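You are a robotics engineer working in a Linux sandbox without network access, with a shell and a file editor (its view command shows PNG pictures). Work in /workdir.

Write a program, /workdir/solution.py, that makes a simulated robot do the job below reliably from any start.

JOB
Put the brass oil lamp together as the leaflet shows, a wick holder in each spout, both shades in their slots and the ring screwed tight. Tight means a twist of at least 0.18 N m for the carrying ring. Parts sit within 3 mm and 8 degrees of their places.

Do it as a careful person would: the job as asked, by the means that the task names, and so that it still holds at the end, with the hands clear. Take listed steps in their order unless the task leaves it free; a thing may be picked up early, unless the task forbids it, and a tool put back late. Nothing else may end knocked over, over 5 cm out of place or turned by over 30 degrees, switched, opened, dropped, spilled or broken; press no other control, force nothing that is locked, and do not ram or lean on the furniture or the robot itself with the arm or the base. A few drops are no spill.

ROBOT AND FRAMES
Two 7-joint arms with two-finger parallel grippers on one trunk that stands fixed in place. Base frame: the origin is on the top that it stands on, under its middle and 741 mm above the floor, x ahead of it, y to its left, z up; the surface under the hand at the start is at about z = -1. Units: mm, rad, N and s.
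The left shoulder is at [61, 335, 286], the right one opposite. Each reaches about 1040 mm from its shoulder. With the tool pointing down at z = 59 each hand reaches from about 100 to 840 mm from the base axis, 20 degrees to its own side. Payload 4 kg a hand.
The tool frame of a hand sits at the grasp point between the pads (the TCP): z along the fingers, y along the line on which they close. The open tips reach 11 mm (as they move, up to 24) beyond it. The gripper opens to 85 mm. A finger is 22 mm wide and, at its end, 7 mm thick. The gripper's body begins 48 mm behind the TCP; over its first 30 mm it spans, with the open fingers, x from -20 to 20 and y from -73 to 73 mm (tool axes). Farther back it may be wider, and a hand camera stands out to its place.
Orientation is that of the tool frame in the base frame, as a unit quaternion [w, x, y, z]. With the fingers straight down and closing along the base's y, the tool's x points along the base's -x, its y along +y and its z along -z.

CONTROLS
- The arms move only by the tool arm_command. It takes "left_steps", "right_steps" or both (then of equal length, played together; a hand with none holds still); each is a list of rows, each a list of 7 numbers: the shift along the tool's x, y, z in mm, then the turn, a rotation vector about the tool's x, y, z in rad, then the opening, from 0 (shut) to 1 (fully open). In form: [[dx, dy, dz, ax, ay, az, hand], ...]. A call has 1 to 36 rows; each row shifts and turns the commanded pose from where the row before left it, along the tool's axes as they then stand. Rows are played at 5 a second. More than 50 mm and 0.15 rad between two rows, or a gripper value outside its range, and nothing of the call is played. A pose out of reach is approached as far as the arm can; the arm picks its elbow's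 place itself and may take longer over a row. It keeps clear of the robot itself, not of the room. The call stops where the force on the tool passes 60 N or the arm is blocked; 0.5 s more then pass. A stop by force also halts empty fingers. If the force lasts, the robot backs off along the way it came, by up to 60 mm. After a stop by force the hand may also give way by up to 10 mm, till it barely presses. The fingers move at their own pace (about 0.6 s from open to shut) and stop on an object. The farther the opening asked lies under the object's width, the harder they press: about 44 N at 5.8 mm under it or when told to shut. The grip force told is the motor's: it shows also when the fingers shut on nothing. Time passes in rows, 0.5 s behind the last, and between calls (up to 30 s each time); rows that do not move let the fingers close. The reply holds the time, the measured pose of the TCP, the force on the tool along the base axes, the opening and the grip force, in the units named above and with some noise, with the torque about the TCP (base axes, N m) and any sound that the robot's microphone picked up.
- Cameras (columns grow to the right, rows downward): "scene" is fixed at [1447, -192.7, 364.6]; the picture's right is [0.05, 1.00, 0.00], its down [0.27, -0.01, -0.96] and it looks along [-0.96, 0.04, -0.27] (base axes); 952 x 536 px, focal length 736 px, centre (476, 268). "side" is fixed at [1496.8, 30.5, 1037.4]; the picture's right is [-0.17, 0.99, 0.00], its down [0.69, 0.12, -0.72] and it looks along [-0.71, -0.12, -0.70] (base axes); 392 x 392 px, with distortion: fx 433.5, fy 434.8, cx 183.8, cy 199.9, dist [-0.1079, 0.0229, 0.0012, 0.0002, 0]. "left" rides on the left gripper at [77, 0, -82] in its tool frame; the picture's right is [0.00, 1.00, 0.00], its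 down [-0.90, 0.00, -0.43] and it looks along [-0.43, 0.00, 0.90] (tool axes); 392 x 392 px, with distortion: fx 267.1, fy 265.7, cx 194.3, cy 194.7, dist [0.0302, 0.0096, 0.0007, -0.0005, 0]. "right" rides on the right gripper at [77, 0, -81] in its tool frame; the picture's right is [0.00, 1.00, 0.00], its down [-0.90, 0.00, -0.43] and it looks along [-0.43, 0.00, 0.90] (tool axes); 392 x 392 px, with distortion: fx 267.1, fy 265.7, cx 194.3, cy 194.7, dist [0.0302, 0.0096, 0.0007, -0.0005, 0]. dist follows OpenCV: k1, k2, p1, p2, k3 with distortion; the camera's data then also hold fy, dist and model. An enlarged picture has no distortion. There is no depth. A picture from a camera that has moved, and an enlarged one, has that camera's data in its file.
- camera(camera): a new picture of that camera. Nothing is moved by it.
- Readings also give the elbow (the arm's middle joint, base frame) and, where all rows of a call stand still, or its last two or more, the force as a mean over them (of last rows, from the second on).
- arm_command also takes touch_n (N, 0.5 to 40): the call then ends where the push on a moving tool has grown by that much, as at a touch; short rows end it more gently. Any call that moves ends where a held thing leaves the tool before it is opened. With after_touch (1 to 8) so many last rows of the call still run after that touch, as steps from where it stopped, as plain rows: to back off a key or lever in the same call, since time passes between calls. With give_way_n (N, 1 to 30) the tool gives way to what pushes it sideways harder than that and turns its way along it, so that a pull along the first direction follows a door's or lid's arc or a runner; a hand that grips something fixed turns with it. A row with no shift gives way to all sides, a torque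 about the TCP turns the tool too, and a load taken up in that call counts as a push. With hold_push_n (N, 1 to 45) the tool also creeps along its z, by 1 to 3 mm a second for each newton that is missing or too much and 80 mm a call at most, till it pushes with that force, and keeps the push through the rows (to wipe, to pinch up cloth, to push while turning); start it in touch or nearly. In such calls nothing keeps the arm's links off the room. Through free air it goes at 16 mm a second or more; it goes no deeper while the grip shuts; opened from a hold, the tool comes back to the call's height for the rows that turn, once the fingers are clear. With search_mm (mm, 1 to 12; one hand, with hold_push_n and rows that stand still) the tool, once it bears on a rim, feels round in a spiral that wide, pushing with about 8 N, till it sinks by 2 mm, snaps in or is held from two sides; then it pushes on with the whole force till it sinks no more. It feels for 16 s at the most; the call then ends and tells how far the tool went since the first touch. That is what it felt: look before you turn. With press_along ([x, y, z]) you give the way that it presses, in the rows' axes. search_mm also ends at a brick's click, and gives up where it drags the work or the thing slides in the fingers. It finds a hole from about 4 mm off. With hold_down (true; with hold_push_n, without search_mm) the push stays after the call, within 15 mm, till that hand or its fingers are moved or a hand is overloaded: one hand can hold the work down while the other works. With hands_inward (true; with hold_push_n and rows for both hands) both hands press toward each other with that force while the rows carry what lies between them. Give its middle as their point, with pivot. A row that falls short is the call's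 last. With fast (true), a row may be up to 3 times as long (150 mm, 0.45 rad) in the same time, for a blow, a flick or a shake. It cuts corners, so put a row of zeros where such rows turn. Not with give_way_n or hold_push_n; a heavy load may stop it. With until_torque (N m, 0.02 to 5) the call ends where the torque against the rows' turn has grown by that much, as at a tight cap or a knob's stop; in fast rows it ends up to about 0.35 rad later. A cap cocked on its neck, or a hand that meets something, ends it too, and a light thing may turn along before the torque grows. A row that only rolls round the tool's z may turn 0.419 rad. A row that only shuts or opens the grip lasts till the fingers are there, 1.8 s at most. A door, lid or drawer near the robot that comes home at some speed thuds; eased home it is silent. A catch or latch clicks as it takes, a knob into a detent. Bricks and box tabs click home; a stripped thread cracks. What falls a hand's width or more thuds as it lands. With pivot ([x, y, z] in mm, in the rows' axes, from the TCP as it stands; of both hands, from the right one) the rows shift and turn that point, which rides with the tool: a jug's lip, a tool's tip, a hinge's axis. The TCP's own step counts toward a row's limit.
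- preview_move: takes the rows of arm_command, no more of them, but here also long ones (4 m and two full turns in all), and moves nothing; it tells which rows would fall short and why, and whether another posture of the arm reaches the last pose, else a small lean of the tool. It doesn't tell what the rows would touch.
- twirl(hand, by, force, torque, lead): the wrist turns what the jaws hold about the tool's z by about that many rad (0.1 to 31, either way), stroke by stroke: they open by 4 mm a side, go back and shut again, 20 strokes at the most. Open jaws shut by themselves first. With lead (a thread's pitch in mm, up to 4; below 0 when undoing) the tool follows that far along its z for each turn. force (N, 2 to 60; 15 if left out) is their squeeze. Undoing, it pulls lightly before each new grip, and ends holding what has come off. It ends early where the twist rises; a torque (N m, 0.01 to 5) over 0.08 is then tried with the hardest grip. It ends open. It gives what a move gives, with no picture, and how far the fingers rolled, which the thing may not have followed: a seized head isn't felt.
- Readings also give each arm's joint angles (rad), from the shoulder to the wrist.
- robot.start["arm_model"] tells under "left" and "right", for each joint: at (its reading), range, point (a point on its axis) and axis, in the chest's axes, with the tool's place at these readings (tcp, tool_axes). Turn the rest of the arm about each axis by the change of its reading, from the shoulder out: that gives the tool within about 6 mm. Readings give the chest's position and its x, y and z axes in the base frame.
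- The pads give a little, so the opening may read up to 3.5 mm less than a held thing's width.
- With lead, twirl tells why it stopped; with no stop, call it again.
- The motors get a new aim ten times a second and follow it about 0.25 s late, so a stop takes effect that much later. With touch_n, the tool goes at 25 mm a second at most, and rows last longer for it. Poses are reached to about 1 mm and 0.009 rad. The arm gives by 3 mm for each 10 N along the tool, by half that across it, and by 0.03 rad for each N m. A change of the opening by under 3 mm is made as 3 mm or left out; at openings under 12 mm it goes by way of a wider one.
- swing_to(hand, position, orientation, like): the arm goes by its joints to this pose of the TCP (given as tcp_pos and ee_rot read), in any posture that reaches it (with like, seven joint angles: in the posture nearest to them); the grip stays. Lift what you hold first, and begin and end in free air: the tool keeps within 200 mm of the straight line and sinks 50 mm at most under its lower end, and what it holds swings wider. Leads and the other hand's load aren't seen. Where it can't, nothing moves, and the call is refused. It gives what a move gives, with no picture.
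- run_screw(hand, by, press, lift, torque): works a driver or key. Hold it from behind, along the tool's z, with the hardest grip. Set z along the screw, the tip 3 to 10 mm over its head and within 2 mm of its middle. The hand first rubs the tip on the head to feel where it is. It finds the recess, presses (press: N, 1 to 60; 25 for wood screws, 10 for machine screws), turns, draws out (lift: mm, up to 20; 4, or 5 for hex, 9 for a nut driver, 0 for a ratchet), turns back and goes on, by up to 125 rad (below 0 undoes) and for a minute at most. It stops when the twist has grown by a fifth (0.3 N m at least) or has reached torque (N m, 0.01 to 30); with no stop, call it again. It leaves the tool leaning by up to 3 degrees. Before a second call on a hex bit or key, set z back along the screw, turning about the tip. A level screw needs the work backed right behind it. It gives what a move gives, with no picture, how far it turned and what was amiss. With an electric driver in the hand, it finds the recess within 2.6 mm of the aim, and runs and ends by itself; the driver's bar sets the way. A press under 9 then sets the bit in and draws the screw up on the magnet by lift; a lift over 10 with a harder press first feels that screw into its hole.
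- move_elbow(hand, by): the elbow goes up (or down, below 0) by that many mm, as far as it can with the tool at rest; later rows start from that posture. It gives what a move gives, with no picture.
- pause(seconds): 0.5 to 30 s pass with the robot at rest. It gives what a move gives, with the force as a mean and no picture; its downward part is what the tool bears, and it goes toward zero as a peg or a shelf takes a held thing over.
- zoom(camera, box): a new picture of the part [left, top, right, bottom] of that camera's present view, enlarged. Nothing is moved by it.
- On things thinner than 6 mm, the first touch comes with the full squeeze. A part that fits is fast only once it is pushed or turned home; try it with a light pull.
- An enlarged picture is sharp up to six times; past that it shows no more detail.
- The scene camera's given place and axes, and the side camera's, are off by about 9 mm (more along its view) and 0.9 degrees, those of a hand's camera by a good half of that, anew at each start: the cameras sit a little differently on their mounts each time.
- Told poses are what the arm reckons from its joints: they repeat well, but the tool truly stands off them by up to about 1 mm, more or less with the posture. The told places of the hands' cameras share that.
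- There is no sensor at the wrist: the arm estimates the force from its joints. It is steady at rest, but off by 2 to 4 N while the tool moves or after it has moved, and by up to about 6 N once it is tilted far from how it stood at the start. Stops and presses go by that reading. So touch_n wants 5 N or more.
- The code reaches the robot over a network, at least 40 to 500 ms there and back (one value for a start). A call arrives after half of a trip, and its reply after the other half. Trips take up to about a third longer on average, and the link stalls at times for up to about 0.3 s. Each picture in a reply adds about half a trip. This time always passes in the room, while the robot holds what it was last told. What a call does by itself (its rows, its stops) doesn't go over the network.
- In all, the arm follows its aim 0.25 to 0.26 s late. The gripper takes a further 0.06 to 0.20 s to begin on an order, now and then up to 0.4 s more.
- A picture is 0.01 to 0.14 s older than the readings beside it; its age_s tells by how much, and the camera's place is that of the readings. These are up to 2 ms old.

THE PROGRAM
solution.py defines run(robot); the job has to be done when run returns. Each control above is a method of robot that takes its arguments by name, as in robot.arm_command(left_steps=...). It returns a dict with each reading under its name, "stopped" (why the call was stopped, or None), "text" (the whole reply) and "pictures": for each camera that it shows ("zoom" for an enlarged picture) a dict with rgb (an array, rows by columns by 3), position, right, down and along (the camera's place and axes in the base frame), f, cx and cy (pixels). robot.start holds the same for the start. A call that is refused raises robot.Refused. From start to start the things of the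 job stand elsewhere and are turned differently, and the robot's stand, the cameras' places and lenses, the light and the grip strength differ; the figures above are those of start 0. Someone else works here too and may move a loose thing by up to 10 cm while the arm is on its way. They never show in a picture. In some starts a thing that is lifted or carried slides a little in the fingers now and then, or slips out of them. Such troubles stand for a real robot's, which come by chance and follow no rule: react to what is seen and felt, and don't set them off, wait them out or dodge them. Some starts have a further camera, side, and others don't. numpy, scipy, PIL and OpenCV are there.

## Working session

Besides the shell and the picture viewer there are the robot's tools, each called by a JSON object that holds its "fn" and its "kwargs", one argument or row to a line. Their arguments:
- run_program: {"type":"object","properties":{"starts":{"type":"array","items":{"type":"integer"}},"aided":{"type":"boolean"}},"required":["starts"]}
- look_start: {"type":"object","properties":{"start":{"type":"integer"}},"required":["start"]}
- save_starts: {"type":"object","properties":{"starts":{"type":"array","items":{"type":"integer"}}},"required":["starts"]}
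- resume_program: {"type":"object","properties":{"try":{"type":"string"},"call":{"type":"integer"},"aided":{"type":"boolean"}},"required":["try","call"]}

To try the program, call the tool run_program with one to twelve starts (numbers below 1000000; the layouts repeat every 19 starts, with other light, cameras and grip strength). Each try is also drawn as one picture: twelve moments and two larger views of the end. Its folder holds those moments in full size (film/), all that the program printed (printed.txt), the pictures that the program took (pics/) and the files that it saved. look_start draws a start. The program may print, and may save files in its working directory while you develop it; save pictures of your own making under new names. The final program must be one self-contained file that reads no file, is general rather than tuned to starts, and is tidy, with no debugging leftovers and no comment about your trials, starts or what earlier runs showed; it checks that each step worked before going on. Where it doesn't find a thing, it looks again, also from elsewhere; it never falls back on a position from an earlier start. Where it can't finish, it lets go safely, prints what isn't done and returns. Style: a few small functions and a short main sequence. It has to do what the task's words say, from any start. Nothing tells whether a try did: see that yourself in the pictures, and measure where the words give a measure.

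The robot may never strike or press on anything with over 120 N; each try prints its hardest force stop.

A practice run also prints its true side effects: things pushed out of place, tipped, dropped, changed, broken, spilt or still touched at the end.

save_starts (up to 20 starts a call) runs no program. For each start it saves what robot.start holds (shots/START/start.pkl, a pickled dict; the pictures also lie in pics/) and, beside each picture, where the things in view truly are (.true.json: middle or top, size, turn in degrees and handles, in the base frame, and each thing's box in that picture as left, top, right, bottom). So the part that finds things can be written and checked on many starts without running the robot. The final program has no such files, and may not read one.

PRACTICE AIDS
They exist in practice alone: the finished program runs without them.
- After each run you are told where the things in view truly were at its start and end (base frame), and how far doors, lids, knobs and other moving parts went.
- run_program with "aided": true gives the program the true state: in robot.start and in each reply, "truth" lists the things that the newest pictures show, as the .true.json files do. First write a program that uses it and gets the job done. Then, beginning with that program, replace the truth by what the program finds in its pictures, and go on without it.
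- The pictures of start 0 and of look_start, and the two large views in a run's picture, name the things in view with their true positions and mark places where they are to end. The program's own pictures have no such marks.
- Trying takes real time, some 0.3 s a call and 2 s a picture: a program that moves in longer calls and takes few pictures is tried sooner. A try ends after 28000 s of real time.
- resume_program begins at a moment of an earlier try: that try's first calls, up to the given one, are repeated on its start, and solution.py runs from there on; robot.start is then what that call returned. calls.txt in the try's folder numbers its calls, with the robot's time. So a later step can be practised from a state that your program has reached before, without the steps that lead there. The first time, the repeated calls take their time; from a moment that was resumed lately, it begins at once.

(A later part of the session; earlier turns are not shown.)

```bash
cd /workdir; ls; ls runs | tail -20; wc -l src/*.py
```

```text
col.py
ctx.sh
det.py
dev.py
ed.py
el.py
ev.sh
geo.py
hm.py
ih.py
inject.py
lg.sh
lib0.py
lv.py
mk.sh
mock.py
mont.py
off.py
ov1.py
ov2.py
pics
pl.py
plan.py
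refine.py
runs
sb.py
shots
solution.py
src
start0
sv.py
t_prev.py
t_ring.py
t_survey.py
tk.py
tr.py
vw.py
016_start22
016_start23
016_start24
016_start26
016_start31
016_start33
016_start34
016_start35
016_start37
016_start63
017_start25
017_start63
018_start12
018_start14
018_start18
018_start20
018_start26
018_start34
018_start4
018_start63
  294 src/1_shapes.py
  351 src/2_vision.py
  212 src/3_hand.py
  357 src/4_bench.py
  527 src/5_job.py
 1741 total
```

```bash
cd /workdir; cat src/1_shapes.py src/3_hand.py
```

```text
"""Assembles the brass oil lamp in the leaflet's order.

Lengths are in mm, angles in degrees, poses are 4 x 4 matrices in the base frame.
"""
import collections
import contextlib
import itertools
import operator
from dataclasses import dataclass
from functools import cached_property
from types import SimpleNamespace

import cv2
import numpy as np
from scipy import ndimage
from scipy.spatial import ConvexHull, cKDTree
from scipy.spatial.transform import Rotation

UP = np.array([0.0, 0.0, 1.0])
RANDOM = np.random.default_rng(0)
inv = np.linalg.inv
norm = np.linalg.norm
first = operator.itemgetter(0)


class Setback(Exception):
    """A step did not work and has to be tried anew."""


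# ---------------------------------------------------------------- poses

def pose(place=(0, 0, 0), turn=np.eye(3)):
    """One pose, or a stack of them."""
    place = np.asarray(place, float)
    T = np.zeros(np.broadcast_shapes(place.shape[:-1], turn.shape[:-2]) + (4, 4))
    T[..., :3, :3], T[..., :3, 3], T[..., 3, 3] = turn, place, 1
    return T


def turned(axes, angles):
    return pose(turn=Rotation.from_euler(axes, angles, degrees=True).as_matrix())


def shifted(T, by):
    return pose(by) @ T


def apply(T, points):
    return np.asarray(points, float) @ T[:3, :3].T + T[:3, 3]


def wrapped(angle):
    return (angle + 180) % 360 - 180


def angle_between(A, B):
    return np.degrees(Rotation.from_matrix(A[:3, :3].T @ B[:3, :3]).magnitude())


def yaw_of(T):
    return np.degrees(np.arctan2(T[1, 0], T[0, 0]))


def lean_of(T):
    return np.degrees(np.arccos(np.clip(T[2, 2], -1, 1)))


# ---------------------------------------------------------------- shapes

def circle(radius, z, corners=40):
    a = np.arange(corners) * 2 * np.pi / corners
    return np.stack([radius * np.cos(a), radius * np.sin(a), np.full(corners, z)], 1)


def lathe(*profile):
    """Points of a turned piece, from (radius, height) pairs."""
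    return np.vstack([circle(radius, z) for radius, z in profile])


def oblong(length, width, z):
    return np.array([[-1, -1, 0], [1, -1, 0], [1, 1, 0], [-1, 1, 0]]) * [length / 2, width / 2, 0] + z * UP


def box(xs, ys, zs):
    return np.array(list(itertools.product(xs, ys, zs)), float)


def plate(thickness, *half_outline):
    return np.vstack([box((-x, x), (-thickness / 2, thickness / 2), [z]) for x, z in half_outline])


def hoop(radius, wire, height, links=18):
    """A ring of round wire in the xz plane, as links whose thinner ends lie inside their neighbours."""
    link = np.vstack([apply(turned("y", 360 * along / links), circle(size * wire, 0, 16) + [radius, 0, 0])
                      for along, size in ((-0.9, 0.5), (-0.5, 1), (0.5, 1), (0.9, 0.5))])
    return [apply(turned("y", 360 * i / links), link) + height * UP for i in range(links)]


class Shape:
    """A solid made of convex pieces; rims are sharp edges, anticlockwise as seen from outside."""

    def __init__(self, pieces, rims=()):
        self.pieces, self.rims = list(pieces), list(rims)
        self.faces = [np.unique(ConvexHull(p).equations.round(6), axis=0) for p in self.pieces]
        self.corners = np.vstack(self.pieces)
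        self.bounds = np.r_[np.c_[self.corners.min(0), self.corners.max(0)].ravel(), 0][None]
        self._skins = {}
        self.middle = self.skin(5)[:, 2].mean() * UP
        self.radius = norm(self.corners - self.middle, axis=1).max()

    def skin(self, spacing):
        """Points spread over the surface."""
        if spacing not in self._skins:
            facets = np.vstack([p[ConvexHull(p).simplices] for p in self.pieces])
            areas = norm(np.cross(facets[:, 1] - facets[:, 0], facets[:, 2] - facets[:, 0]), axis=1)
            facets = np.repeat(facets, np.ceil(3 * areas / spacing ** 2).astype(int), 0)
            points = np.einsum("nk,nkd->nd", RANDOM.dirichlet([1, 1, 1], len(facets)), facets)
            points = np.vstack([self.corners, points])
            self._skins[spacing] = points[np.unique(points // spacing, axis=0, return_index=True)[1]]
        return self._skins[spacing]

    def hides(self, T, points, eye):
        """Which of the points the shape, standing at T, hides from the eye."""
        points, eye = apply(inv(T), points), apply(inv(T), eye)
        rays = (eye - points) / norm(eye - points, axis=1, keepdims=True)
        hidden = np.zeros(len(points), bool)
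        for piece, faces in zip(self.pieces, self.faces):
            centre = piece.mean(0)
            near = norm(np.cross(centre - points, rays), axis=1) < norm(piece - centre, axis=1).max() + 1
            slope = rays[near] @ faces[:, :3].T + 1e-12
            reach = -(points[near] @ faces[:, :3].T + faces[:, 3] + 0.03) / slope
            enter, leave = np.where(slope < 0, reach, 0).max(1), np.where(slope > 0, reach, np.inf).min(1)
            hidden[near] |= np.minimum(leave, norm(eye - points[near], axis=1)) > enter
        return hidden


# ---------------------------------------------------------------- the lamp

@dataclass(eq=False)
class Grip:
    """A way to hold a part: where, how wide, at which tilt best and how deep; with a roll, by its two ends."""
    height: float
    width: float
    tilt: float
    heading: float = 0
    roll: float = 0
    bite: float = 15
    least_bite: float = 3
    tip_gap: float = 0.7
    cost: float = 0


@dataclass(eq=False)
class Kind:
    """A sort of part; it may rest at any of its leans, and looks the same again after `period` degrees."""
    name: str
    shape: Shape
    grips: list
    leans: tuple = (0,)
    period: int = 15
    count: int = 1

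    def twins(self, T):
        """The poses that look the same; those of a round part on its side begin with a level one."""
        level = np.degrees(np.arctan2(-T[2, 0], T[2, 1])) if self.period < 90 and lean_of(T) > 20 else 0
        return T @ turned("z", level + np.arange(0, 360, self.period)[:, None])

    def resting(self, lean, table):
        """The poses in which the part can rest above the origin at this lean."""
        yaws = np.arange(0, 360 if lean % 180 else self.period, 5 if self.shape.radius > 50 else 15)
        return turned("z", yaws[:, None]) @ Part(self, turned("x", lean)).set_on(table).pose


@dataclass(eq=False)
class Part:
    """A part and where it is; `examined` tells that it was seen there from several sides."""
    kind: Kind
    pose: np.ndarray
    examined: bool = False

    @property
    def middle(self):
        return apply(self.pose, self.kind.shape.middle)

    @property
    def solid(self):
        return self.kind.shape, self.pose

    def is_upright(self):
        return lean_of(self.pose) < 20

    def is_on_edge(self):
        return self.kind is BEAM_ON_EDGE or self.kind is SHADE and not self.is_upright() and abs(self.pose[2, 1]) < 0.5

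    def moved_to(self, place):
        return Part(self.kind, shifted(self.pose, place - self.middle))

    def set_on(self, table):
        """The part at the height at which it rests; an upright shade stands in its rack."""
        ground = table + SHADE_RACK_FLOOR * (self.kind is SHADE and self.is_upright())
        return Part(self.kind, shifted(self.pose, (ground - apply(self.pose, self.kind.shape.corners)[:, 2].min()) * UP))

    def settled(self, table):
        """The same, unless the part lies on top of something."""
        return self.set_on(table) if abs(self.set_on(table).pose - self.pose).max() < 5 else self


@dataclass(eq=False)
class Seat:
    """Where a part belongs on the part that carries it.

    It slides down by `depth` to get there, has nothing to catch on in the last `leeway` of that,
    and is let go `release` above its place (below 0: when it touches).
    """
    kind: Kind
    carrier: Kind
    place: np.ndarray
    depth: float
    leeway: float = 6
    release: float = -2


ROD_TOP, ROD_SHOULDER, BORE, SPOUT_TOP, SHADE_RACK_FLOOR = 210, 192, 6.05, 30, 6
WOOD_HEIGHT, LEAFLET_HEIGHT = 16, 270
SPOUTS = box((-43.8, 43.8), (-43.8, 43.8), [0])
SLOTS = box((-72, 72), [0], [0])

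PIN = lathe((3, ROD_SHOULDER), (3, 208.2), (2, ROD_TOP))
BAR_TOP = oblong(9.7, 5.7, ROD_SHOULDER - 0.7)
BAR = np.vstack([oblong(8.4, 4.4, ROD_SHOULDER), BAR_TOP, oblong(9.7, 5.7, 22)])
ROD = Shape([BAR, PIN], [BAR_TOP, circle(2, ROD_TOP)])
FOOT = Kind("foot", Shape(
    [lathe((66.5, 0), (66.5, 4), (55, 9), (40, 15), (22, 20), (20, 22)), BAR, PIN],
    [circle(20, 22)]), [], period=180)
VASE = Kind("vase", Shape(
    [lathe((17, 0), (17, 4), (12, 8)), lathe((10.5, 35), (14, 39), (14, 42)),
     lathe((12, 8), (15.5, 11), (18.3, 15), (19.7, 19), (19.7, 23), (18.2, 27), (15, 31), (10.5, 36))],
    [circle(14, 42), circle(BORE, 42), circle(17, 0)[::-1], circle(BORE, 0)[::-1]]),
    [Grip(21, 39.4, 57)], (0, 82, 180))
BALL = Kind("ball", Shape(
    [lathe((11, 0), (14.5, 3), (16, 6.5), (16.4, 10), (16, 13.5), (14.5, 17), (11, 20))],
    [circle(BORE, 20)]), [Grip(10, 32, 55)])
FONT = Kind("font", Shape(
    [lathe((18, 0), (26, 7), (27.8, 14), (27.8, 21), (27, 28), (24, 36))]
    + [lathe((4, 4), (9.4, 11), (9.4, SPOUT_TOP)) + spout for spout in SPOUTS]
    + [apply(turned("yz", [96, a]), lathe((5, 24), (5, 56))) + 15.5 * UP for a in range(45, 360, 90)],
    [circle(24, 36), oblong(10.6, 6.6, 36)] + [circle(r, SPOUT_TOP) + spout for spout in SPOUTS for r in (6.4, 9.4)]),
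    [Grip(18, 55.5, 35, heading, bite=11) for heading in (0, 90)], period=180)
FONT_HOLE = Shape([box((-5.3, 5.3), (-3.3, 3.3), (35.98, 36))])
COTTON = Shape([lathe((3.1, 26), (3.1, 34), (2, 37))])
SPOUT_RIM = lathe((11, 5), (11, 8), (11, 10.5))
WICK = Kind("wick holder", Shape(
    [lathe((2.6, 0), (3.8, 2), (3.8, 12)), lathe((7.3, 12), (7.3, 23), (5, 26)), *COTTON.pieces],
    [circle(5, 26)]),
    [Grip(20, 14.8, 10, bite=6, least_bite=1)] + [Grip(18.5, 37, 0, 0, roll, 6, cost=20) for roll in (-90, 90)],
    (0, 90), count=4)
COVER = Kind("font cover", Shape(
    [lathe((24.4, 0), (24.4, 8), (18.8, 11.5), (11, 14))],
    [circle(BORE, 14), circle(24.4, 8)]), [Grip(7, 48.8, 25)])
BEAM = Kind("shade arm", Shape(
    [box((-90, 90), (-8, 8), (0, 12))],
    [oblong(180, 16, 12), oblong(10.6, 6.6, 12)] + [oblong(15.5, 4.3, 12) + slot for slot in SLOTS]),
    [Grip(15, 16, 25)], period=180)
BEAM_ON_EDGE = Kind(BEAM.name, Shape([box((-90, 90), (-6, 6), (0, 16))], [oblong(180, 12, 16)]),
                    [Grip(16, 12, 0, bite=5)], period=180)
SPOOL = Kind("spool", Shape(
    [lathe((14, 0), (13.5, 4), (9, 7)), lathe((9, 7), (10, 20), (9, 33)), lathe((9, 33), (13.5, 36), (14, 40))],
    [circle(14, 40), circle(BORE, 40), circle(14, 0)[::-1], circle(BORE, 0)[::-1]]), [Grip(38, 28, 20)], (0, 90))
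COLLAR = Kind("collar", Shape(
    [lathe((13.7, 0), (15.7, 2), (15.7, 10), (13.7, 12))],
    [circle(BORE, 12)]), [Grip(9, 31.5, 15)])
RING = Kind("carrying ring", Shape(
    [lathe((10.8, 0), (10.8, 12.8), (7, 17.5))] + hoop(16.1, 3.3, 33.3),
    [circle(10.8, 0)[::-1]]), [Grip(49, 6.6, 0, bite=20), Grip(33, 39, -45, 90, cost=5)], (0, 101), period=180)
LEAF = [(11.7, 11), (20.6, 25), (22.7, 50.5), (14, 62.5), (0, 68.5)]
SHADE = Kind("shade", Shape(
    [plate(3, (7, 0), (7, 11)), plate(3, *LEAF)],
    [np.array([[x, -1.5, z], [x, 1.5, z], [u, 1.5, w], [u, -1.5, w]]) * [side, side, 1]
     for (x, z), (u, w) in zip(LEAF[1:3], LEAF[2:]) for side in (-1, 1)]),
    [Grip(50, 3, 0, bite=18, least_bite=10), Grip(48, 45.5, 75, 90, least_bite=1, tip_gap=-0.6, cost=5)]
    + [Grip(34.2, 68.5, 0, 0, roll, 3, least_bite=1, tip_gap=-0.6, cost=8) for roll in (-90, 90)],
    (0, 90, 10), period=180, count=2)


def on_rod(kind, height):
    return Seat(kind, FOOT, height * UP, ROD_TOP - height, np.clip(ROD_SHOULDER - height - 3, 3, 12))


KINDS = [VASE, BALL, FONT, WICK, COVER, BEAM, SPOOL, COLLAR, RING, SHADE]
STEPS = [on_rod(VASE, 22), on_rod(BALL, 64), on_rod(FONT, 84),
         *[Seat(WICK, FONT, spout + 18 * UP, 12, release=1) for spout in SPOUTS],
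         on_rod(COVER, 120), on_rod(BEAM, 134), on_rod(SPOOL, 146), on_rod(COLLAR, 186),
         Seat(RING, FOOT, 198 * UP, 12, 8),
         *[Seat(SHADE, BEAM, slot + UP, 11) for slot in SLOTS]]


# ---------------------------------------------------------------- hands

FULL_OPENING, SAFE_HEIGHT, ELBOW_HEIGHT = 85, 380, 520
SHOULDER, UPPER_ARM, FOREARM, WRIST = np.array([60.0, 330.0, 286.0]), 421, 314, 310


def attitude(heading, tilt):
    """Fingers down and camera toward the heading, then tilted so that the fingers point that way."""
    return turned("ZYX", [heading, -tilt, 180])


def angles_of(T):
    """The heading and the tilt of a tool."""
    return np.degrees([np.arctan2(T[0, 1], -T[1, 1]), np.arctan2(T[2, 0], -T[2, 2])])


def tip_depth(opening):
    return np.sqrt(57.15 ** 2 - (opening / 2 - 5.1) ** 2) - 32.5


def hand_boxes(opening):
    """The hand as boxes mirrored in y: ranges of x, y and z in the tool frame, and the rounding."""
    y, tip = opening / 2, tip_depth(opening)
    return np.array([[-11, 11, y, y + 6.5, tip - 38, tip, 2],  # pad
                     [-7.5, 7.5, y + 6, y + 13, tip - 45, tip - 6, 2],  # finger
                     [-19.5, 19.5, y + 3, y + 20, tip - 75, tip - 38, 5],  # inner knuckle
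                     [-13, 13, y + 10, y + 32, -90, tip - 50, 6],  # outer knuckle
                     [-20, 20, -45, 45, -100, -48, 5],  # palm
                     [-34, 34, -45, 45, -110, -76, 8],  # heel of the palm
                     [-10, 10, 30, 62 + y / 6, -101, tip - 72, 6],  # link
                     [-56, -32, -17, 17, -116, -77, 2],  # plug
                     [66, 99, -22, 22, -111, -77, 10],  # camera
                     [-38, 38, -45, 45, -240, -96, 15],  # body
                     [0, 75, -46, 46, -165, -110, 10],  # camera mount
                     [-65, 65, -65, 65, -370, -200, 55]])  # wrist


def mirrored(boxes):
    return Shape([box(b[:2], side * b[2:4], b[4:6]) for b in boxes for side in (-1, 1)])


def fingers(opening):
    return mirrored(hand_boxes(opening)[:5])


PAD_STRIPES = mirrored(np.array([[10.98, 11, 42.55, 44.1, -26, 8.3], [10.98, 11, 44.1, 49.15, -26, 8.3]]))
TRUNK = Shape([lathe((54, -5), (51, 55)), box((-100, 53), (-27, 27), (55, 118)),
               np.vstack([circle(20, 100) - [20, 0, 0], circle(20, 700) - [120, 0, 0]])]
              + [piece + SHOULDER * [1, side, 0] for side in (-1, 1)
                 for piece in (lathe((48, 0), (50, 340)), box((-51, 51), (-51, 51), (-5, 8)))])


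def rows_through(start, way, opening, stride, swing):
    rows = []
    for here, there in zip([start, *way], way):
        change = inv(here) @ there
        turn = Rotation.from_matrix(change[:3, :3]).as_rotvec()
        count = int(max(norm(change[:3, 3]) / stride, norm(turn) / swing)) + 1
        for i in range(count):
            shift = Rotation.from_rotvec(-turn * i / count).apply(change[:3, 3] / count)
            rows.append(np.r_[shift, turn / count, opening / FULL_OPENING].tolist())
    return rows


class Hand:
    """One arm with its gripper and camera. `load` is the hold on the part that it carries, if any."""

    def __init__(self, robot, side):
        self.robot, self.side, self.reply = robot, side, robot.start
        self.opening, self.load, self.heard_fall = FULL_OPENING, None, False
        self.outward = 1 if side == "left" else -1
        self.shoulder = SHOULDER * [1, self.outward, 1]
        self.rest = shifted(attitude(30 * self.outward, 0), (380, 560 * self.outward, SAFE_HEIGHT))
        self.lens = robot.start["pictures"][side]
        axes = Rotation.from_matrix(np.array([self.lens[k] for k in ("right", "down", "along")]).T)
        self.mount = inv(self.at) @ pose(self.lens["position"], axes.as_matrix())

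    def reading(self, name):
        return np.array(self.reply[f"{self.side}_{name}"])

    @property
    def at(self):
        return pose(self.reading("tcp_pos"), Rotation.from_quat(np.roll(self.reading("ee_rot"), -1)).as_matrix())

    def is_parked(self):
        return norm((self.at - self.rest)[:3, 3]) < 10

    def is_up(self):
        return self.at[2, 3] > SAFE_HEIGHT - 35

    def wrist_at(self, T):
        return T[:3, 3] - WRIST * T[:3, 2]

    def bearing_at(self, T):
        x, y, _ = self.wrist_at(T) - self.shoulder
        return np.degrees(np.arctan2(y, x))

    def twist_at(self, T):
        return wrapped(angles_of(T)[0] - self.bearing_at(T))

    def elbow_at(self, T):
        """The highest place that the elbow can have with the tool at T."""
        ahead = self.wrist_at(T) - self.shoulder
        along = (UPPER_ARM ** 2 - FOREARM ** 2 + ahead @ ahead) / (2 * norm(ahead))
        ahead /= norm(ahead)
        across = UP - ahead * ahead[2]
        return self.shoulder + along * ahead + np.sqrt(max(UPPER_ARM ** 2 - along ** 2, 0)) * across / norm(across)

    def strain(self, T):
        """How near the arm is to its limits with the tool at T; infinite beyond them."""
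        ahead = self.wrist_at(T) - self.shoulder
        bend = np.degrees(np.arccos(np.clip((self.wrist_at(T) - self.elbow_at(T)) @ T[:3, 2] / FOREARM, -1, 1)))
        slack = np.array([UPPER_ARM + FOREARM - 6 - norm(ahead), norm(ahead) - 255, norm(ahead[:2]) - 40,
                          3 * (120 - bend), 3 * (150 - abs(self.bearing_at(T)))])
        return (50 / (slack + 5)).sum() + (self.twist_at(T) / 150) ** 4 if slack.min() > 0 else np.inf

    def play(self, rows, **manner):
        """Plays the rows and tells whether all of them ran."""
        for begin in range(0, len(rows), 36):
            try:
                self.reply = self.robot.arm_command(**{f"{self.side}_steps": rows[begin:begin + 36]}, **manner)
            except self.robot.Refused:
                return False
            self.heard_fall |= "thud" in self.reply["text"]
            if self.reply["stopped"] or "out of reach" in self.reply["text"]:
                return False
        return True

    def stay(self, count=1, **manner):
        self.play([[0, 0, 0, 0, 0, 0, self.opening / FULL_OPENING]] * count, **manner)

    def roll(self, angle, **manner):
        count = int(abs(angle) / 22) + 1
        return self.play([[0, 0, 0, 0, 0, float(np.radians(angle / count)), self.opening / FULL_OPENING]] * count, **manner)

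    def set_opening(self, opening):
        self.opening = float(opening)
        self.stay()

    def go(self, *way, stride=40, swing=0.14, **manner):
        return self.play(rows_through(self.at, way, self.opening, stride, swing), **manner)

    def can_go(self, *way):
        rows = rows_through(self.at, way, self.opening, 1000, 1.6)
        try:
            return "every row is in reach" in self.robot.preview_move(**{f"{self.side}_steps": rows})["text"]
        except self.robot.Refused:
            return False

    def move(self, *way, **manner):
        if not (self.can_go(*way) and self.go(*way, **manner)):
            raise Setback(f"the {self.side} hand did not get through")

    def settle(self, T):
        """Goes to a pose as exactly as the arm can."""
        self.move(T, stride=15, touch_n=9)
        for _ in range(3):
            miss = T[:3, 3] - self.at[:3, 3]
            if abs(miss[:2]).max() > 0.55:
                self.go(shifted(self.at, 0.8 * miss))

    def swing(self, T):
        """Goes by the joints into a posture with the elbow up, and tells whether there was a way."""
        for _ in range(3):
            with contextlib.suppress(self.robot.Refused):
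                self.reply = self.robot.swing_to(
                    hand=self.side, position=T[:3, 3].tolist(),
                    orientation=np.roll(Rotation.from_matrix(T[:3, :3]).as_quat(), 1).tolist(),
                    like=[float(np.radians(-self.outward * self.bearing_at(T))), 0, 0, 1.5, 0, 1, 0])
                return True
        return False

    def raise_elbow(self, height=np.inf):
        sag = min(self.elbow_at(self.at)[2], height) - self.reading("elbow")[2]
        if sag > 40:
            with contextlib.suppress(self.robot.Refused):
                self.reply = self.robot.move_elbow(hand=self.side, by=float(min(sag - 10, 200)))

    def follow(self, way):
        """Goes a long way in legs and lifts the elbow after each, so that the arm stays above the leaflet."""
        leg = []
        for T in way:
            leg.append(T)
            if T is way[-1] or norm(self.wrist_at(T) - self.wrist_at(self.at)) + 3 * angle_between(T, self.at) > 200:
                self.move(*leg, stride=35 if self.load else 45)
                self.raise_elbow(ELBOW_HEIGHT)
                leg = []

    def picture(self, point=None, radius=0):
        """An undistorted picture of the surroundings of a point, or of all that the camera sees."""
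        whole = Picture(self.lens, self.at @ self.mount)
        middle, half = whole.size / 2, whole.size[0] / 2
        if point is not None:
            half = np.clip(radius * whole.scale_at(point), half / 6, half)
            middle = np.clip(whole.project(point), half, whole.size - half)
        frame = np.clip(np.r_[middle - half, middle + half], 0, whole.size[0]).tolist()
        data = self.robot.zoom(camera=self.side, box=frame)["pictures"]["zoom"]
        return Picture(data, whole.eye, [(fingers(self.reading("grip_width")), self.at), (TRUNK, pose())])

    def calibrate(self):
        """Finds how the camera really sits, from the stripes on the open pads."""
        pictures = [self.picture(apply(self.at, (11, y, -11)), 33) for y in (-46, 46)]
        for picture in pictures:
            picture.eye, picture.screens = self.mount, []
        best = Fit(PAD_STRIPES, pose(), pictures, (4, 4, 4, 0.3, 0.3, 0.3))
        for scatter in (5, 2) * 12:
            guess = pose(best.pose[:3, 3] + scatter * RANDOM.normal(size=3))
            best = best_of([best, Fit(PAD_STRIPES, guess, pictures, (2, 2, 2, 0.3, 0.3, 0.3))])
        self.mount = inv(best.pose) @ self.mount
        return best.quality > 0.85
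```

```bash
cd /workdir; cat src/2_vision.py
```

```text
# ---------------------------------------------------------------- pictures

class Picture:
    """An undistorted picture from a camera at `eye`; screens are (shape, pose) pairs that may hide things."""

    def __init__(self, data, eye, screens=()):
        self.rgb = np.asarray(data["rgb"], np.float32)
        self.eye, self.screens = eye, list(screens)
        self.f, self.centre = data["f"], np.array([data["cx"], data["cy"]]) - 0.5
        self.size = np.array(self.rgb.shape[1::-1])
        self.tones = cv2.GaussianBlur(np.sqrt(self.rgb + 4), (0, 0), 0.9)

    def project(self, points):
        local = apply(inv(self.eye), points)
        return self.centre + self.f * local[..., :2] / np.maximum(local[..., 2:], 5)

    def holds(self, pixels, border=0):
        return ((pixels >= border) & (pixels <= self.size - 1 - border)).all(-1)

    def scale_at(self, point):
        """Pixels to the mm."""
        return self.f / max(apply(inv(self.eye), point)[2], 5)

    def point_at(self, pixel, height):
        ray = self.eye[:3, :3] @ [*(pixel - self.centre) / self.f, 1]
        return self.eye[:3, 3] + ray * (height - self.eye[2, 3]) / min(ray[2], -0.01)

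    def part_ahead(self, piece):
        """What lies ahead of the camera of a convex piece."""
        depths = apply(inv(self.eye), piece)[:, 2:] - 5
        ahead = depths[:, 0] > 0
        shares = depths[ahead, None] / (depths[ahead, None] - depths[~ahead])
        cuts = piece[ahead, None] + shares * (piece[~ahead] - piece[ahead, None])
        return np.vstack([piece[ahead], cuts.reshape(-1, 3)])

    def mask(self, solids):
        """The pixels that these (shape, pose) pairs cover."""
        mask = np.zeros(self.rgb.shape[:2], np.uint8)
        for shape, T in solids:
            pieces = [self.part_ahead(apply(T, piece)) for piece in shape.pieces]
            fill(mask, [self.project(piece) for piece in pieces if len(piece)])
        return mask > 0

    @cached_property
    def colours(self):
        """Masks of the blue table, brass, wood, and all that is pale."""
        red, green, blue = cv2.GaussianBlur(self.rgb, (0, 0), 0.8).transpose(2, 0, 1)
        table = (blue - red > 0.3 * blue + 6) & (blue > green + 4)
        brass = (green - blue > 0.38 * green + 4) & (red > blue) | (green > 215) & (2 * green - red - blue > 45)
        pale = ~table & ~brass & (green > 90)
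        wood = pale & (red - blue > 0.1 * red) & (green - blue > 0.04 * green)
        return SimpleNamespace(table=table, brass=brass, pale=pale, wood=wood)

    def cotton_at(self, T):
        """How much of the wick's white end shows, if a wick holder is at T."""
        mask = self.mask([(COTTON, T)])
        return self.colours.pale[mask].sum() / max(mask.sum(), 1)

    def right_way_round(self, T):
        """The pose of a wick holder that may as well lie end for end."""
        return max(T, T @ pose(37 * UP) @ turned("y", 180), key=self.cotton_at)

    def edge_field(self, blur):
        """Strength and doubled direction of the edges, so that all clear edges count alike."""
        gy, gx = np.gradient(self.tones, axis=(0, 1))
        xx, xy, yy = (gx * gx).sum(2), (gx * gy).sum(2), (gy * gy).sum(2)
        around = cv2.GaussianBlur(xx + yy, (0, 0), 3)
        return cv2.GaussianBlur(np.dstack([xx - yy, 2 * xy]) / (around + 0.03)[..., None], (0, 0), blur)


def fill(canvas, clouds):
    for cloud in clouds:
        cv2.fillConvexPoly(canvas, cv2.convexHull(np.round(cloud * 16).astype(np.int32)), 1, shift=4)


def sample(image, pixels):
    pixels = pixels.astype(np.float32)
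    return cv2.remap(image, pixels[..., 0], pixels[..., 1], cv2.INTER_LINEAR, borderMode=cv2.BORDER_REPLICATE)


def trace(picture, loop, spacing):
    """Points along a closed line in space, with the line's normals in the picture."""
    loop = np.vstack([loop, loop[:1]])
    steps = np.diff(picture.project(loop), axis=0)
    lengths = norm(steps, axis=1) + 1e-9
    ends = np.cumsum(lengths)
    at = np.arange(spacing / 2, ends[-1], spacing)
    i = np.searchsorted(ends, at)
    points = loop[i + 1] - (loop[i + 1] - loop[i]) * ((ends[i] - at) / lengths[i])[:, None]
    return points, steps[i, ::-1] * [1, -1] / lengths[i, None]


def outline(picture, shape, T, screens, spacing=5):
    """The points of the shape's edges that the picture can show past the screens, with their normals."""
    eye, loops = picture.eye[:3, 3], []
    for piece in shape.pieces:
        piece = apply(T, piece)
        loops.append(piece[cv2.convexHull(picture.project(piece).astype(np.float32), returnPoints=False)[:, 0]])
    for rim in shape.rims:
        rim = apply(T, rim)
        if np.cross(rim[1] - rim[0], rim[2] - rim[1]) @ (eye - rim[0]) > 0:
            loops.append(rim)
    points, normals = map(np.vstack, zip(*[trace(picture, loop, spacing) for loop in loops]))
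    seen = picture.holds(picture.project(points), 4)
    for solid, at in [(shape, T)] + screens:
        seen[seen] = ~solid.hides(at, points[seen], eye)
    return points[seen], normals[seen]


def edge_offsets(picture, pixels, normals, reach):
    """How far along each normal the best edge lies, and how clear it is (0 to 1)."""
    along = np.arange(-reach - 1, reach + 1.1, 0.5)
    tones = sample(picture.tones, pixels[:, None] + along[:, None] * normals[:, None])
    slope, along = norm(tones[:, 2:] - tones[:, :-2], axis=2), along[2:-2]
    before, here, after = slope[:, :-2], slope[:, 1:-1], slope[:, 2:]
    peaks = here * ((here >= before) & (here > after))
    best = np.arange(len(pixels)), np.argmax(peaks * np.exp(-(along / reach) ** 2), 1)
    bend = np.minimum(before[best] - 2 * here[best] + after[best], -1e-6)
    offsets = along[best[1]] + np.clip(0.25 * (before[best] - after[best]) / bend, -0.5, 0.5)
    return offsets, np.clip((peaks[best] - 0.08) / 0.2, 0, 1)


class Fit:
    """Lays a shape's edges onto those in the pictures, starting from a guess.

    `spread` tells how far the guess may be off along and about `axes`.
    The result is `pose`, and `quality`: the share of the edges that were found there.
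    """

    def __init__(self, shape, guess, pictures, spread, axes=np.eye(3)):
        self.shape, self.guess, self.pictures = shape, guess, pictures
        self.frame, self.spread = pose(apply(guess, shape.middle), axes), np.array(spread, float)
        self.change, self.quality = np.zeros(6), 0.0
        for width in (1.0, 0.3, 0.1):
            self.search(width)
        for reach in (4, 3, 2.5, 2.5, 2.5):
            self.snap(reach)
        self.pose = self.motion(self.change) @ guess

    def motion(self, change):
        change = change * self.spread
        return self.frame @ pose(change[:3], Rotation.from_rotvec(change[3:], degrees=True).as_matrix()) @ inv(self.frame)

    def edges(self):
        """For each picture: the edge pixels, their normals, how they move with the pose, and weights that favour rare directions."""
        now = self.motion(self.change)
        nudges = [self.motion(self.change + step) @ inv(now) for step in np.eye(6) * 0.01]
        for picture in self.pictures:
            points, normals = outline(picture, self.shape, now @ self.guess, picture.screens)
            if len(points) >= 10:
                pixels = picture.project(points)
                flow = np.stack([picture.project(apply(nudge, points)) - pixels for nudge in nudges], 2) / 0.01
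                rarity = 1 / (0.05 + ((normals @ (normals.T @ normals)) * normals).sum(1) / len(normals))
                yield picture, pixels, normals, flow, rarity / rarity.mean()

    def search(self, width):
        trials = RANDOM.normal(size=(1200, 6)) * width * np.linspace(0, 1, 1200)[:, None] ** 0.3
        scores = np.zeros(len(trials))
        for picture, pixels, normals, flow, rarity in self.edges():
            some = slice(None, None, 1 + len(pixels) // 250)
            (nx, ny), flow = normals[some].T, flow[some]
            field = picture.edge_field(np.clip(0.12 * width * np.sqrt((flow ** 2).sum((1, 2)).mean()), 0.8, 7))
            moved = pixels[some] + (trials @ flow.reshape(-1, 6).T).reshape(len(trials), -1, 2)
            scores += (sample(field, moved) * np.stack([nx * nx - ny * ny, 2 * nx * ny], 1)).sum(2) @ rarity[some]
        self.change += trials[np.argmax(scores * (1 - 0.006 * ((self.change + trials) ** 2).sum(1)))]

    def snap(self, reach):
        system, pull, found = np.eye(6), -self.change, [[0.0]]
        for picture, pixels, normals, flow, rarity in self.edges():
            offsets, clear = edge_offsets(picture, pixels, normals, reach)
            rows = np.einsum("nk,nkd->nd", normals, flow)
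            weights = 0.3 * rarity * clear / (1 + (3 * offsets / reach) ** 2)
            system, pull = system + rows.T * weights @ rows, pull + rows.T @ (weights * offsets)
            found.append(rarity * clear * (abs(offsets) < 1.6))
        self.change += np.linalg.solve(system, pull)
        self.quality = np.concatenate(found).mean()


def best_of(fits):
    return max(fits, key=lambda fit: fit.quality)


def grown(mask, by):
    return cv2.distanceTransform((~mask).astype(np.uint8), cv2.DIST_L2, 5) <= by


def opened(mask, by):
    return grown(~grown(~mask, by), by)


def patches(mask, least):
    """The connected patches of a mask that have at least so many pixels, the largest first."""
    labels, _ = ndimage.label(mask)
    sizes = np.bincount(labels.ravel())
    return [labels == label for label in np.argsort(-sizes) if label and sizes[label] >= least]


def large(mask, least):
    return np.any([np.zeros_like(mask), *patches(mask, least)], axis=0)


def stencil(mask, scale):
    """Weights that sum votes of 1 on the mask and of -1 around it to 1."""
    band = grown(mask, max(3 * scale, 1.5)) & ~mask
    return (mask / max(mask.sum(), 1) - band / max(band.sum(), 1)).astype(np.float32) / 2


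COARSE = 0.8  # pixels to the mm at which outlines are searched for


class Scene:
    """A picture of the table. `votes` is 1 where a part may be, -1 where none is and 0 where it cannot tell."""

    def __init__(self, picture, table):
        self.picture, self.table = picture, table
        self.scale = picture.scale_at(picture.point_at(picture.size / 2, table))
        self.hidden = grown(np.pad(picture.mask(picture.screens)[1:-1, 1:-1], 1, constant_values=True), 2)
        bulk = large(opened(picture.colours.pale, 1), 500 * self.scale ** 2)
        ground = large(picture.colours.table | grown(bulk, 1), 130 * self.scale ** 2)
        self.votes = np.where(self.hidden, 0, np.where(opened(~ground, 1), 1, -1)).astype(np.float32)

    def covered_by(self, parts):
        return grown(self.picture.mask([part.solid for part in parts]), 1.5 + 3 * self.scale)

    def lacks(self, part):
        """Whether the bare table shows at the part's place."""
        mask = opened(self.picture.mask([part.solid]), 2)
        bare = self.picture.colours.table & ~self.hidden
        return (self.covered_by([part]) & ~bare).sum() < 0.3 * mask.sum()

    def suspects(self):
        """The patches that have a part's size and lie on the table or on wood."""
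        colours = self.picture.colours
        for patch in patches(self.votes > 0, 70 * self.scale ** 2):
            area, around = patch.sum() / self.scale ** 2, grown(patch, 2 + 3 * self.scale) & (self.votes < 0)
            stout = area < 3000 and opened(patch, 5 * self.scale).any()
            if area < 60000 and (stout or colours.brass[patch].sum() > 25 * self.scale ** 2):
                if (colours.table | colours.wood)[around].sum() > 0.5 * around.sum():
                    yield patch

    def is_cut(self, part):
        return (self.covered_by([part]) & self.hidden).any()

    def place_of(self, patch, height):
        return self.picture.point_at(np.argwhere(patch).mean(0)[::-1], height)

    def coarse_votes(self):
        shrink = COARSE / self.scale
        return np.pad(cv2.resize(self.votes, None, fx=shrink, fy=shrink, interpolation=cv2.INTER_AREA), (100, 102))

    def likeness(self, part, votes, low, high):
        """How well the part's outline suits the coarse votes, with its middle slid to each pixel from low to high."""
        centred = [self.picture.project(apply(part.pose, piece)) - self.picture.project(part.middle)
                   for piece in part.kind.shape.pieces]
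        clouds = [np.clip(cloud * COARSE / self.scale, -90, 90) for cloud in centred]
        half = abs(np.vstack(clouds)).max(0).astype(int) + 5
        mask = np.zeros(2 * half[::-1] + 1, np.uint8)
        fill(mask, [cloud + half for cloud in clouds])
        (left, top), (right, bottom) = low - half + 100, high + half + 101
        return cv2.matchTemplate(votes[top:bottom, left:right], stencil(mask > 0, COARSE), cv2.TM_CCORR)

    def moved_to(self, part, pixel):
        """The part at its height, with its middle at a coarse pixel."""
        return part.moved_to(self.picture.point_at((pixel + 0.5) * self.scale / COARSE - 0.5, part.middle[2]))

    def slide(self, part, votes, pixels):
        """Slides a resting part over the coarse pixels of a patch; gives the best score and the part there."""
        scores = self.likeness(self.moved_to(part, pixels.mean(0)), votes, pixels.min(0), pixels.max(0))
        _, score, _, best = cv2.minMaxLoc(scores)
        return score, self.moved_to(part, pixels.min(0) + best)

    def rate(self, kind, fit):
        """How well a fitted part matches the picture, from 0 to 1."""
        mask = self.picture.mask([(kind.shape, fit.pose)])
        weights = stencil(mask, self.scale)
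        agreement = (weights * self.votes).sum() / max(abs(weights * self.votes).sum(), 0.75)
        right_colour = (self.picture.colours.brass[mask].sum() > 0.15 * mask.sum()) != (kind is COLLAR)
        return right_colour * (0.6 * agreement + 0.4 * fit.quality)

    def match(self, kind, guess):
        """Fits a resting part to the picture; gives how well it matches, and the part."""
        if lean_of(guess) > 20:
            axes, spread = np.eye(3), (1, 1, 5)
        else:
            axes, spread = guess[:3, :3], (3, 1, 4) if kind is SHADE else (0.01, 0.01, 5 * (kind.period > 90))
        fit = Fit(kind.shape, guess, [self.picture], (2.5, 2.5, 0.3, *spread), axes)
        return self.rate(kind, fit) - 0.02 * (lean_of(guess) > 5), Part(kind, fit.pose)

    def judge(self, part):
        """The best match of a part near its pose, or in one that looks much the same."""
        kind, guesses = part.kind, [part.pose]
        if kind is WICK and not part.is_upright():
            guesses = [self.picture.right_way_round(part.pose)]
        elif kind is SHADE and part.is_upright():
            plumb = pose(part.middle) @ turned("z", yaw_of(part.pose))
            guesses = [plumb @ turned("x", lean) @ pose(-kind.shape.middle) for lean in (0, 0, 0, -11, -11, 11, 11)]
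        match, part = max((self.match(kind, guess) for guess in guesses), key=first)
        if kind is FONT:
            part.pose = max(part.pose, part.pose @ turned("z", 90),
                            key=lambda T: Fit(FONT_HOLE, T, [self.picture], [0.2] * 6).quality)
        return match, part

    def identify(self, patch, kinds):
        """The part that best explains a patch or a good share of it, if any does."""
        votes = self.coarse_votes()
        pixels = (np.argwhere(patch)[::1 + patch.sum() // 300, ::-1] * COARSE / self.scale).astype(int)
        span = norm(np.ptp(pixels, axis=0)) / COARSE
        tried = [max((self.slide(Part(kind, T), votes, pixels) for T in kind.resting(lean, self.table)), key=first)
                 for kind in kinds if span > 0.7 * kind.shape.radius for lean in kind.leans]
        judged = [self.judge(part) for score, part in tried if score > max(0.4, max(tried, key=first)[0] - 0.25)]
        found = [(match + 0.3 * self.picture.mask([part.solid])[patch].mean(), part) for match, part in judged
                 if match > 0.66 and (part.kind.shape.radius > 50 or not self.is_cut(part))]
        return max(found, key=first, default=(0, None))[1]

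    def strangers(self, known):
        """The patches that the known parts do not account for."""
        covered = self.covered_by(known)
        return [patch for patch in self.suspects() if opened(patch & ~covered, 1).sum() > 70 * self.scale ** 2]

    def parts_in(self, patch, kinds):
        """The parts that make up a patch, taken off one at a time."""
        part = self.identify(patch, kinds)
        if part:
            yield part
            covered = self.covered_by([part]) & patch
            self.votes[covered] = 0
            for rest in patches(opened(patch & ~covered, 1), 70 * self.scale ** 2) if covered.any() else []:
                yield from self.parts_in(rest, kinds)


def locate(kind, scenes, place, hunches):
    """Finds a part that may lie any way near a place, in scenes from several sides; gives the match and the part."""
    points = place * [1, 1, 0] + np.mgrid[-40:40:1.5, -40:40:1.5, 1:55:3].reshape(3, -1).T + scenes[0].table * UP
    views, tried = [], []
    for scene in scenes:
        pixels = np.clip(scene.picture.project(points) + 0.5, 0, scene.picture.size - 1) * COARSE // scene.scale
        low, high = pixels.min(0).astype(int), pixels.max(0).astype(int)
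        views.append((scene, (scene.coarse_votes(), low, high), tuple((pixels - low).astype(int).T[::-1])))
    for turn in Rotation.random(15 * kind.period + 300, RANDOM).as_matrix():
        part = Part(kind, pose(turn=turn)).moved_to(place)
        scores = sum(scene.likeness(part, *window)[index] for scene, window, index in views)
        tried.append((scores.max(), part.moved_to(points[scores.argmax()])))
    pictures = [scene.picture for scene in scenes]
    guesses = hunches * 3 + [part.pose for _, part in sorted(tried, key=first)[-20:]]
    for _ in range(2):
        fits = [Fit(kind.shape, guess, pictures, (1.5, 1.5, 3, 7, 7, 5)) for guess in guesses]
        match, fit = max(((np.mean([scene.rate(kind, fit) for scene in scenes]), fit) for fit in fits), key=first)
        guesses = [pictures[0].right_way_round(fit.pose) if kind is WICK else fit.pose] * 4
    return match, Part(kind, fit.pose)
```

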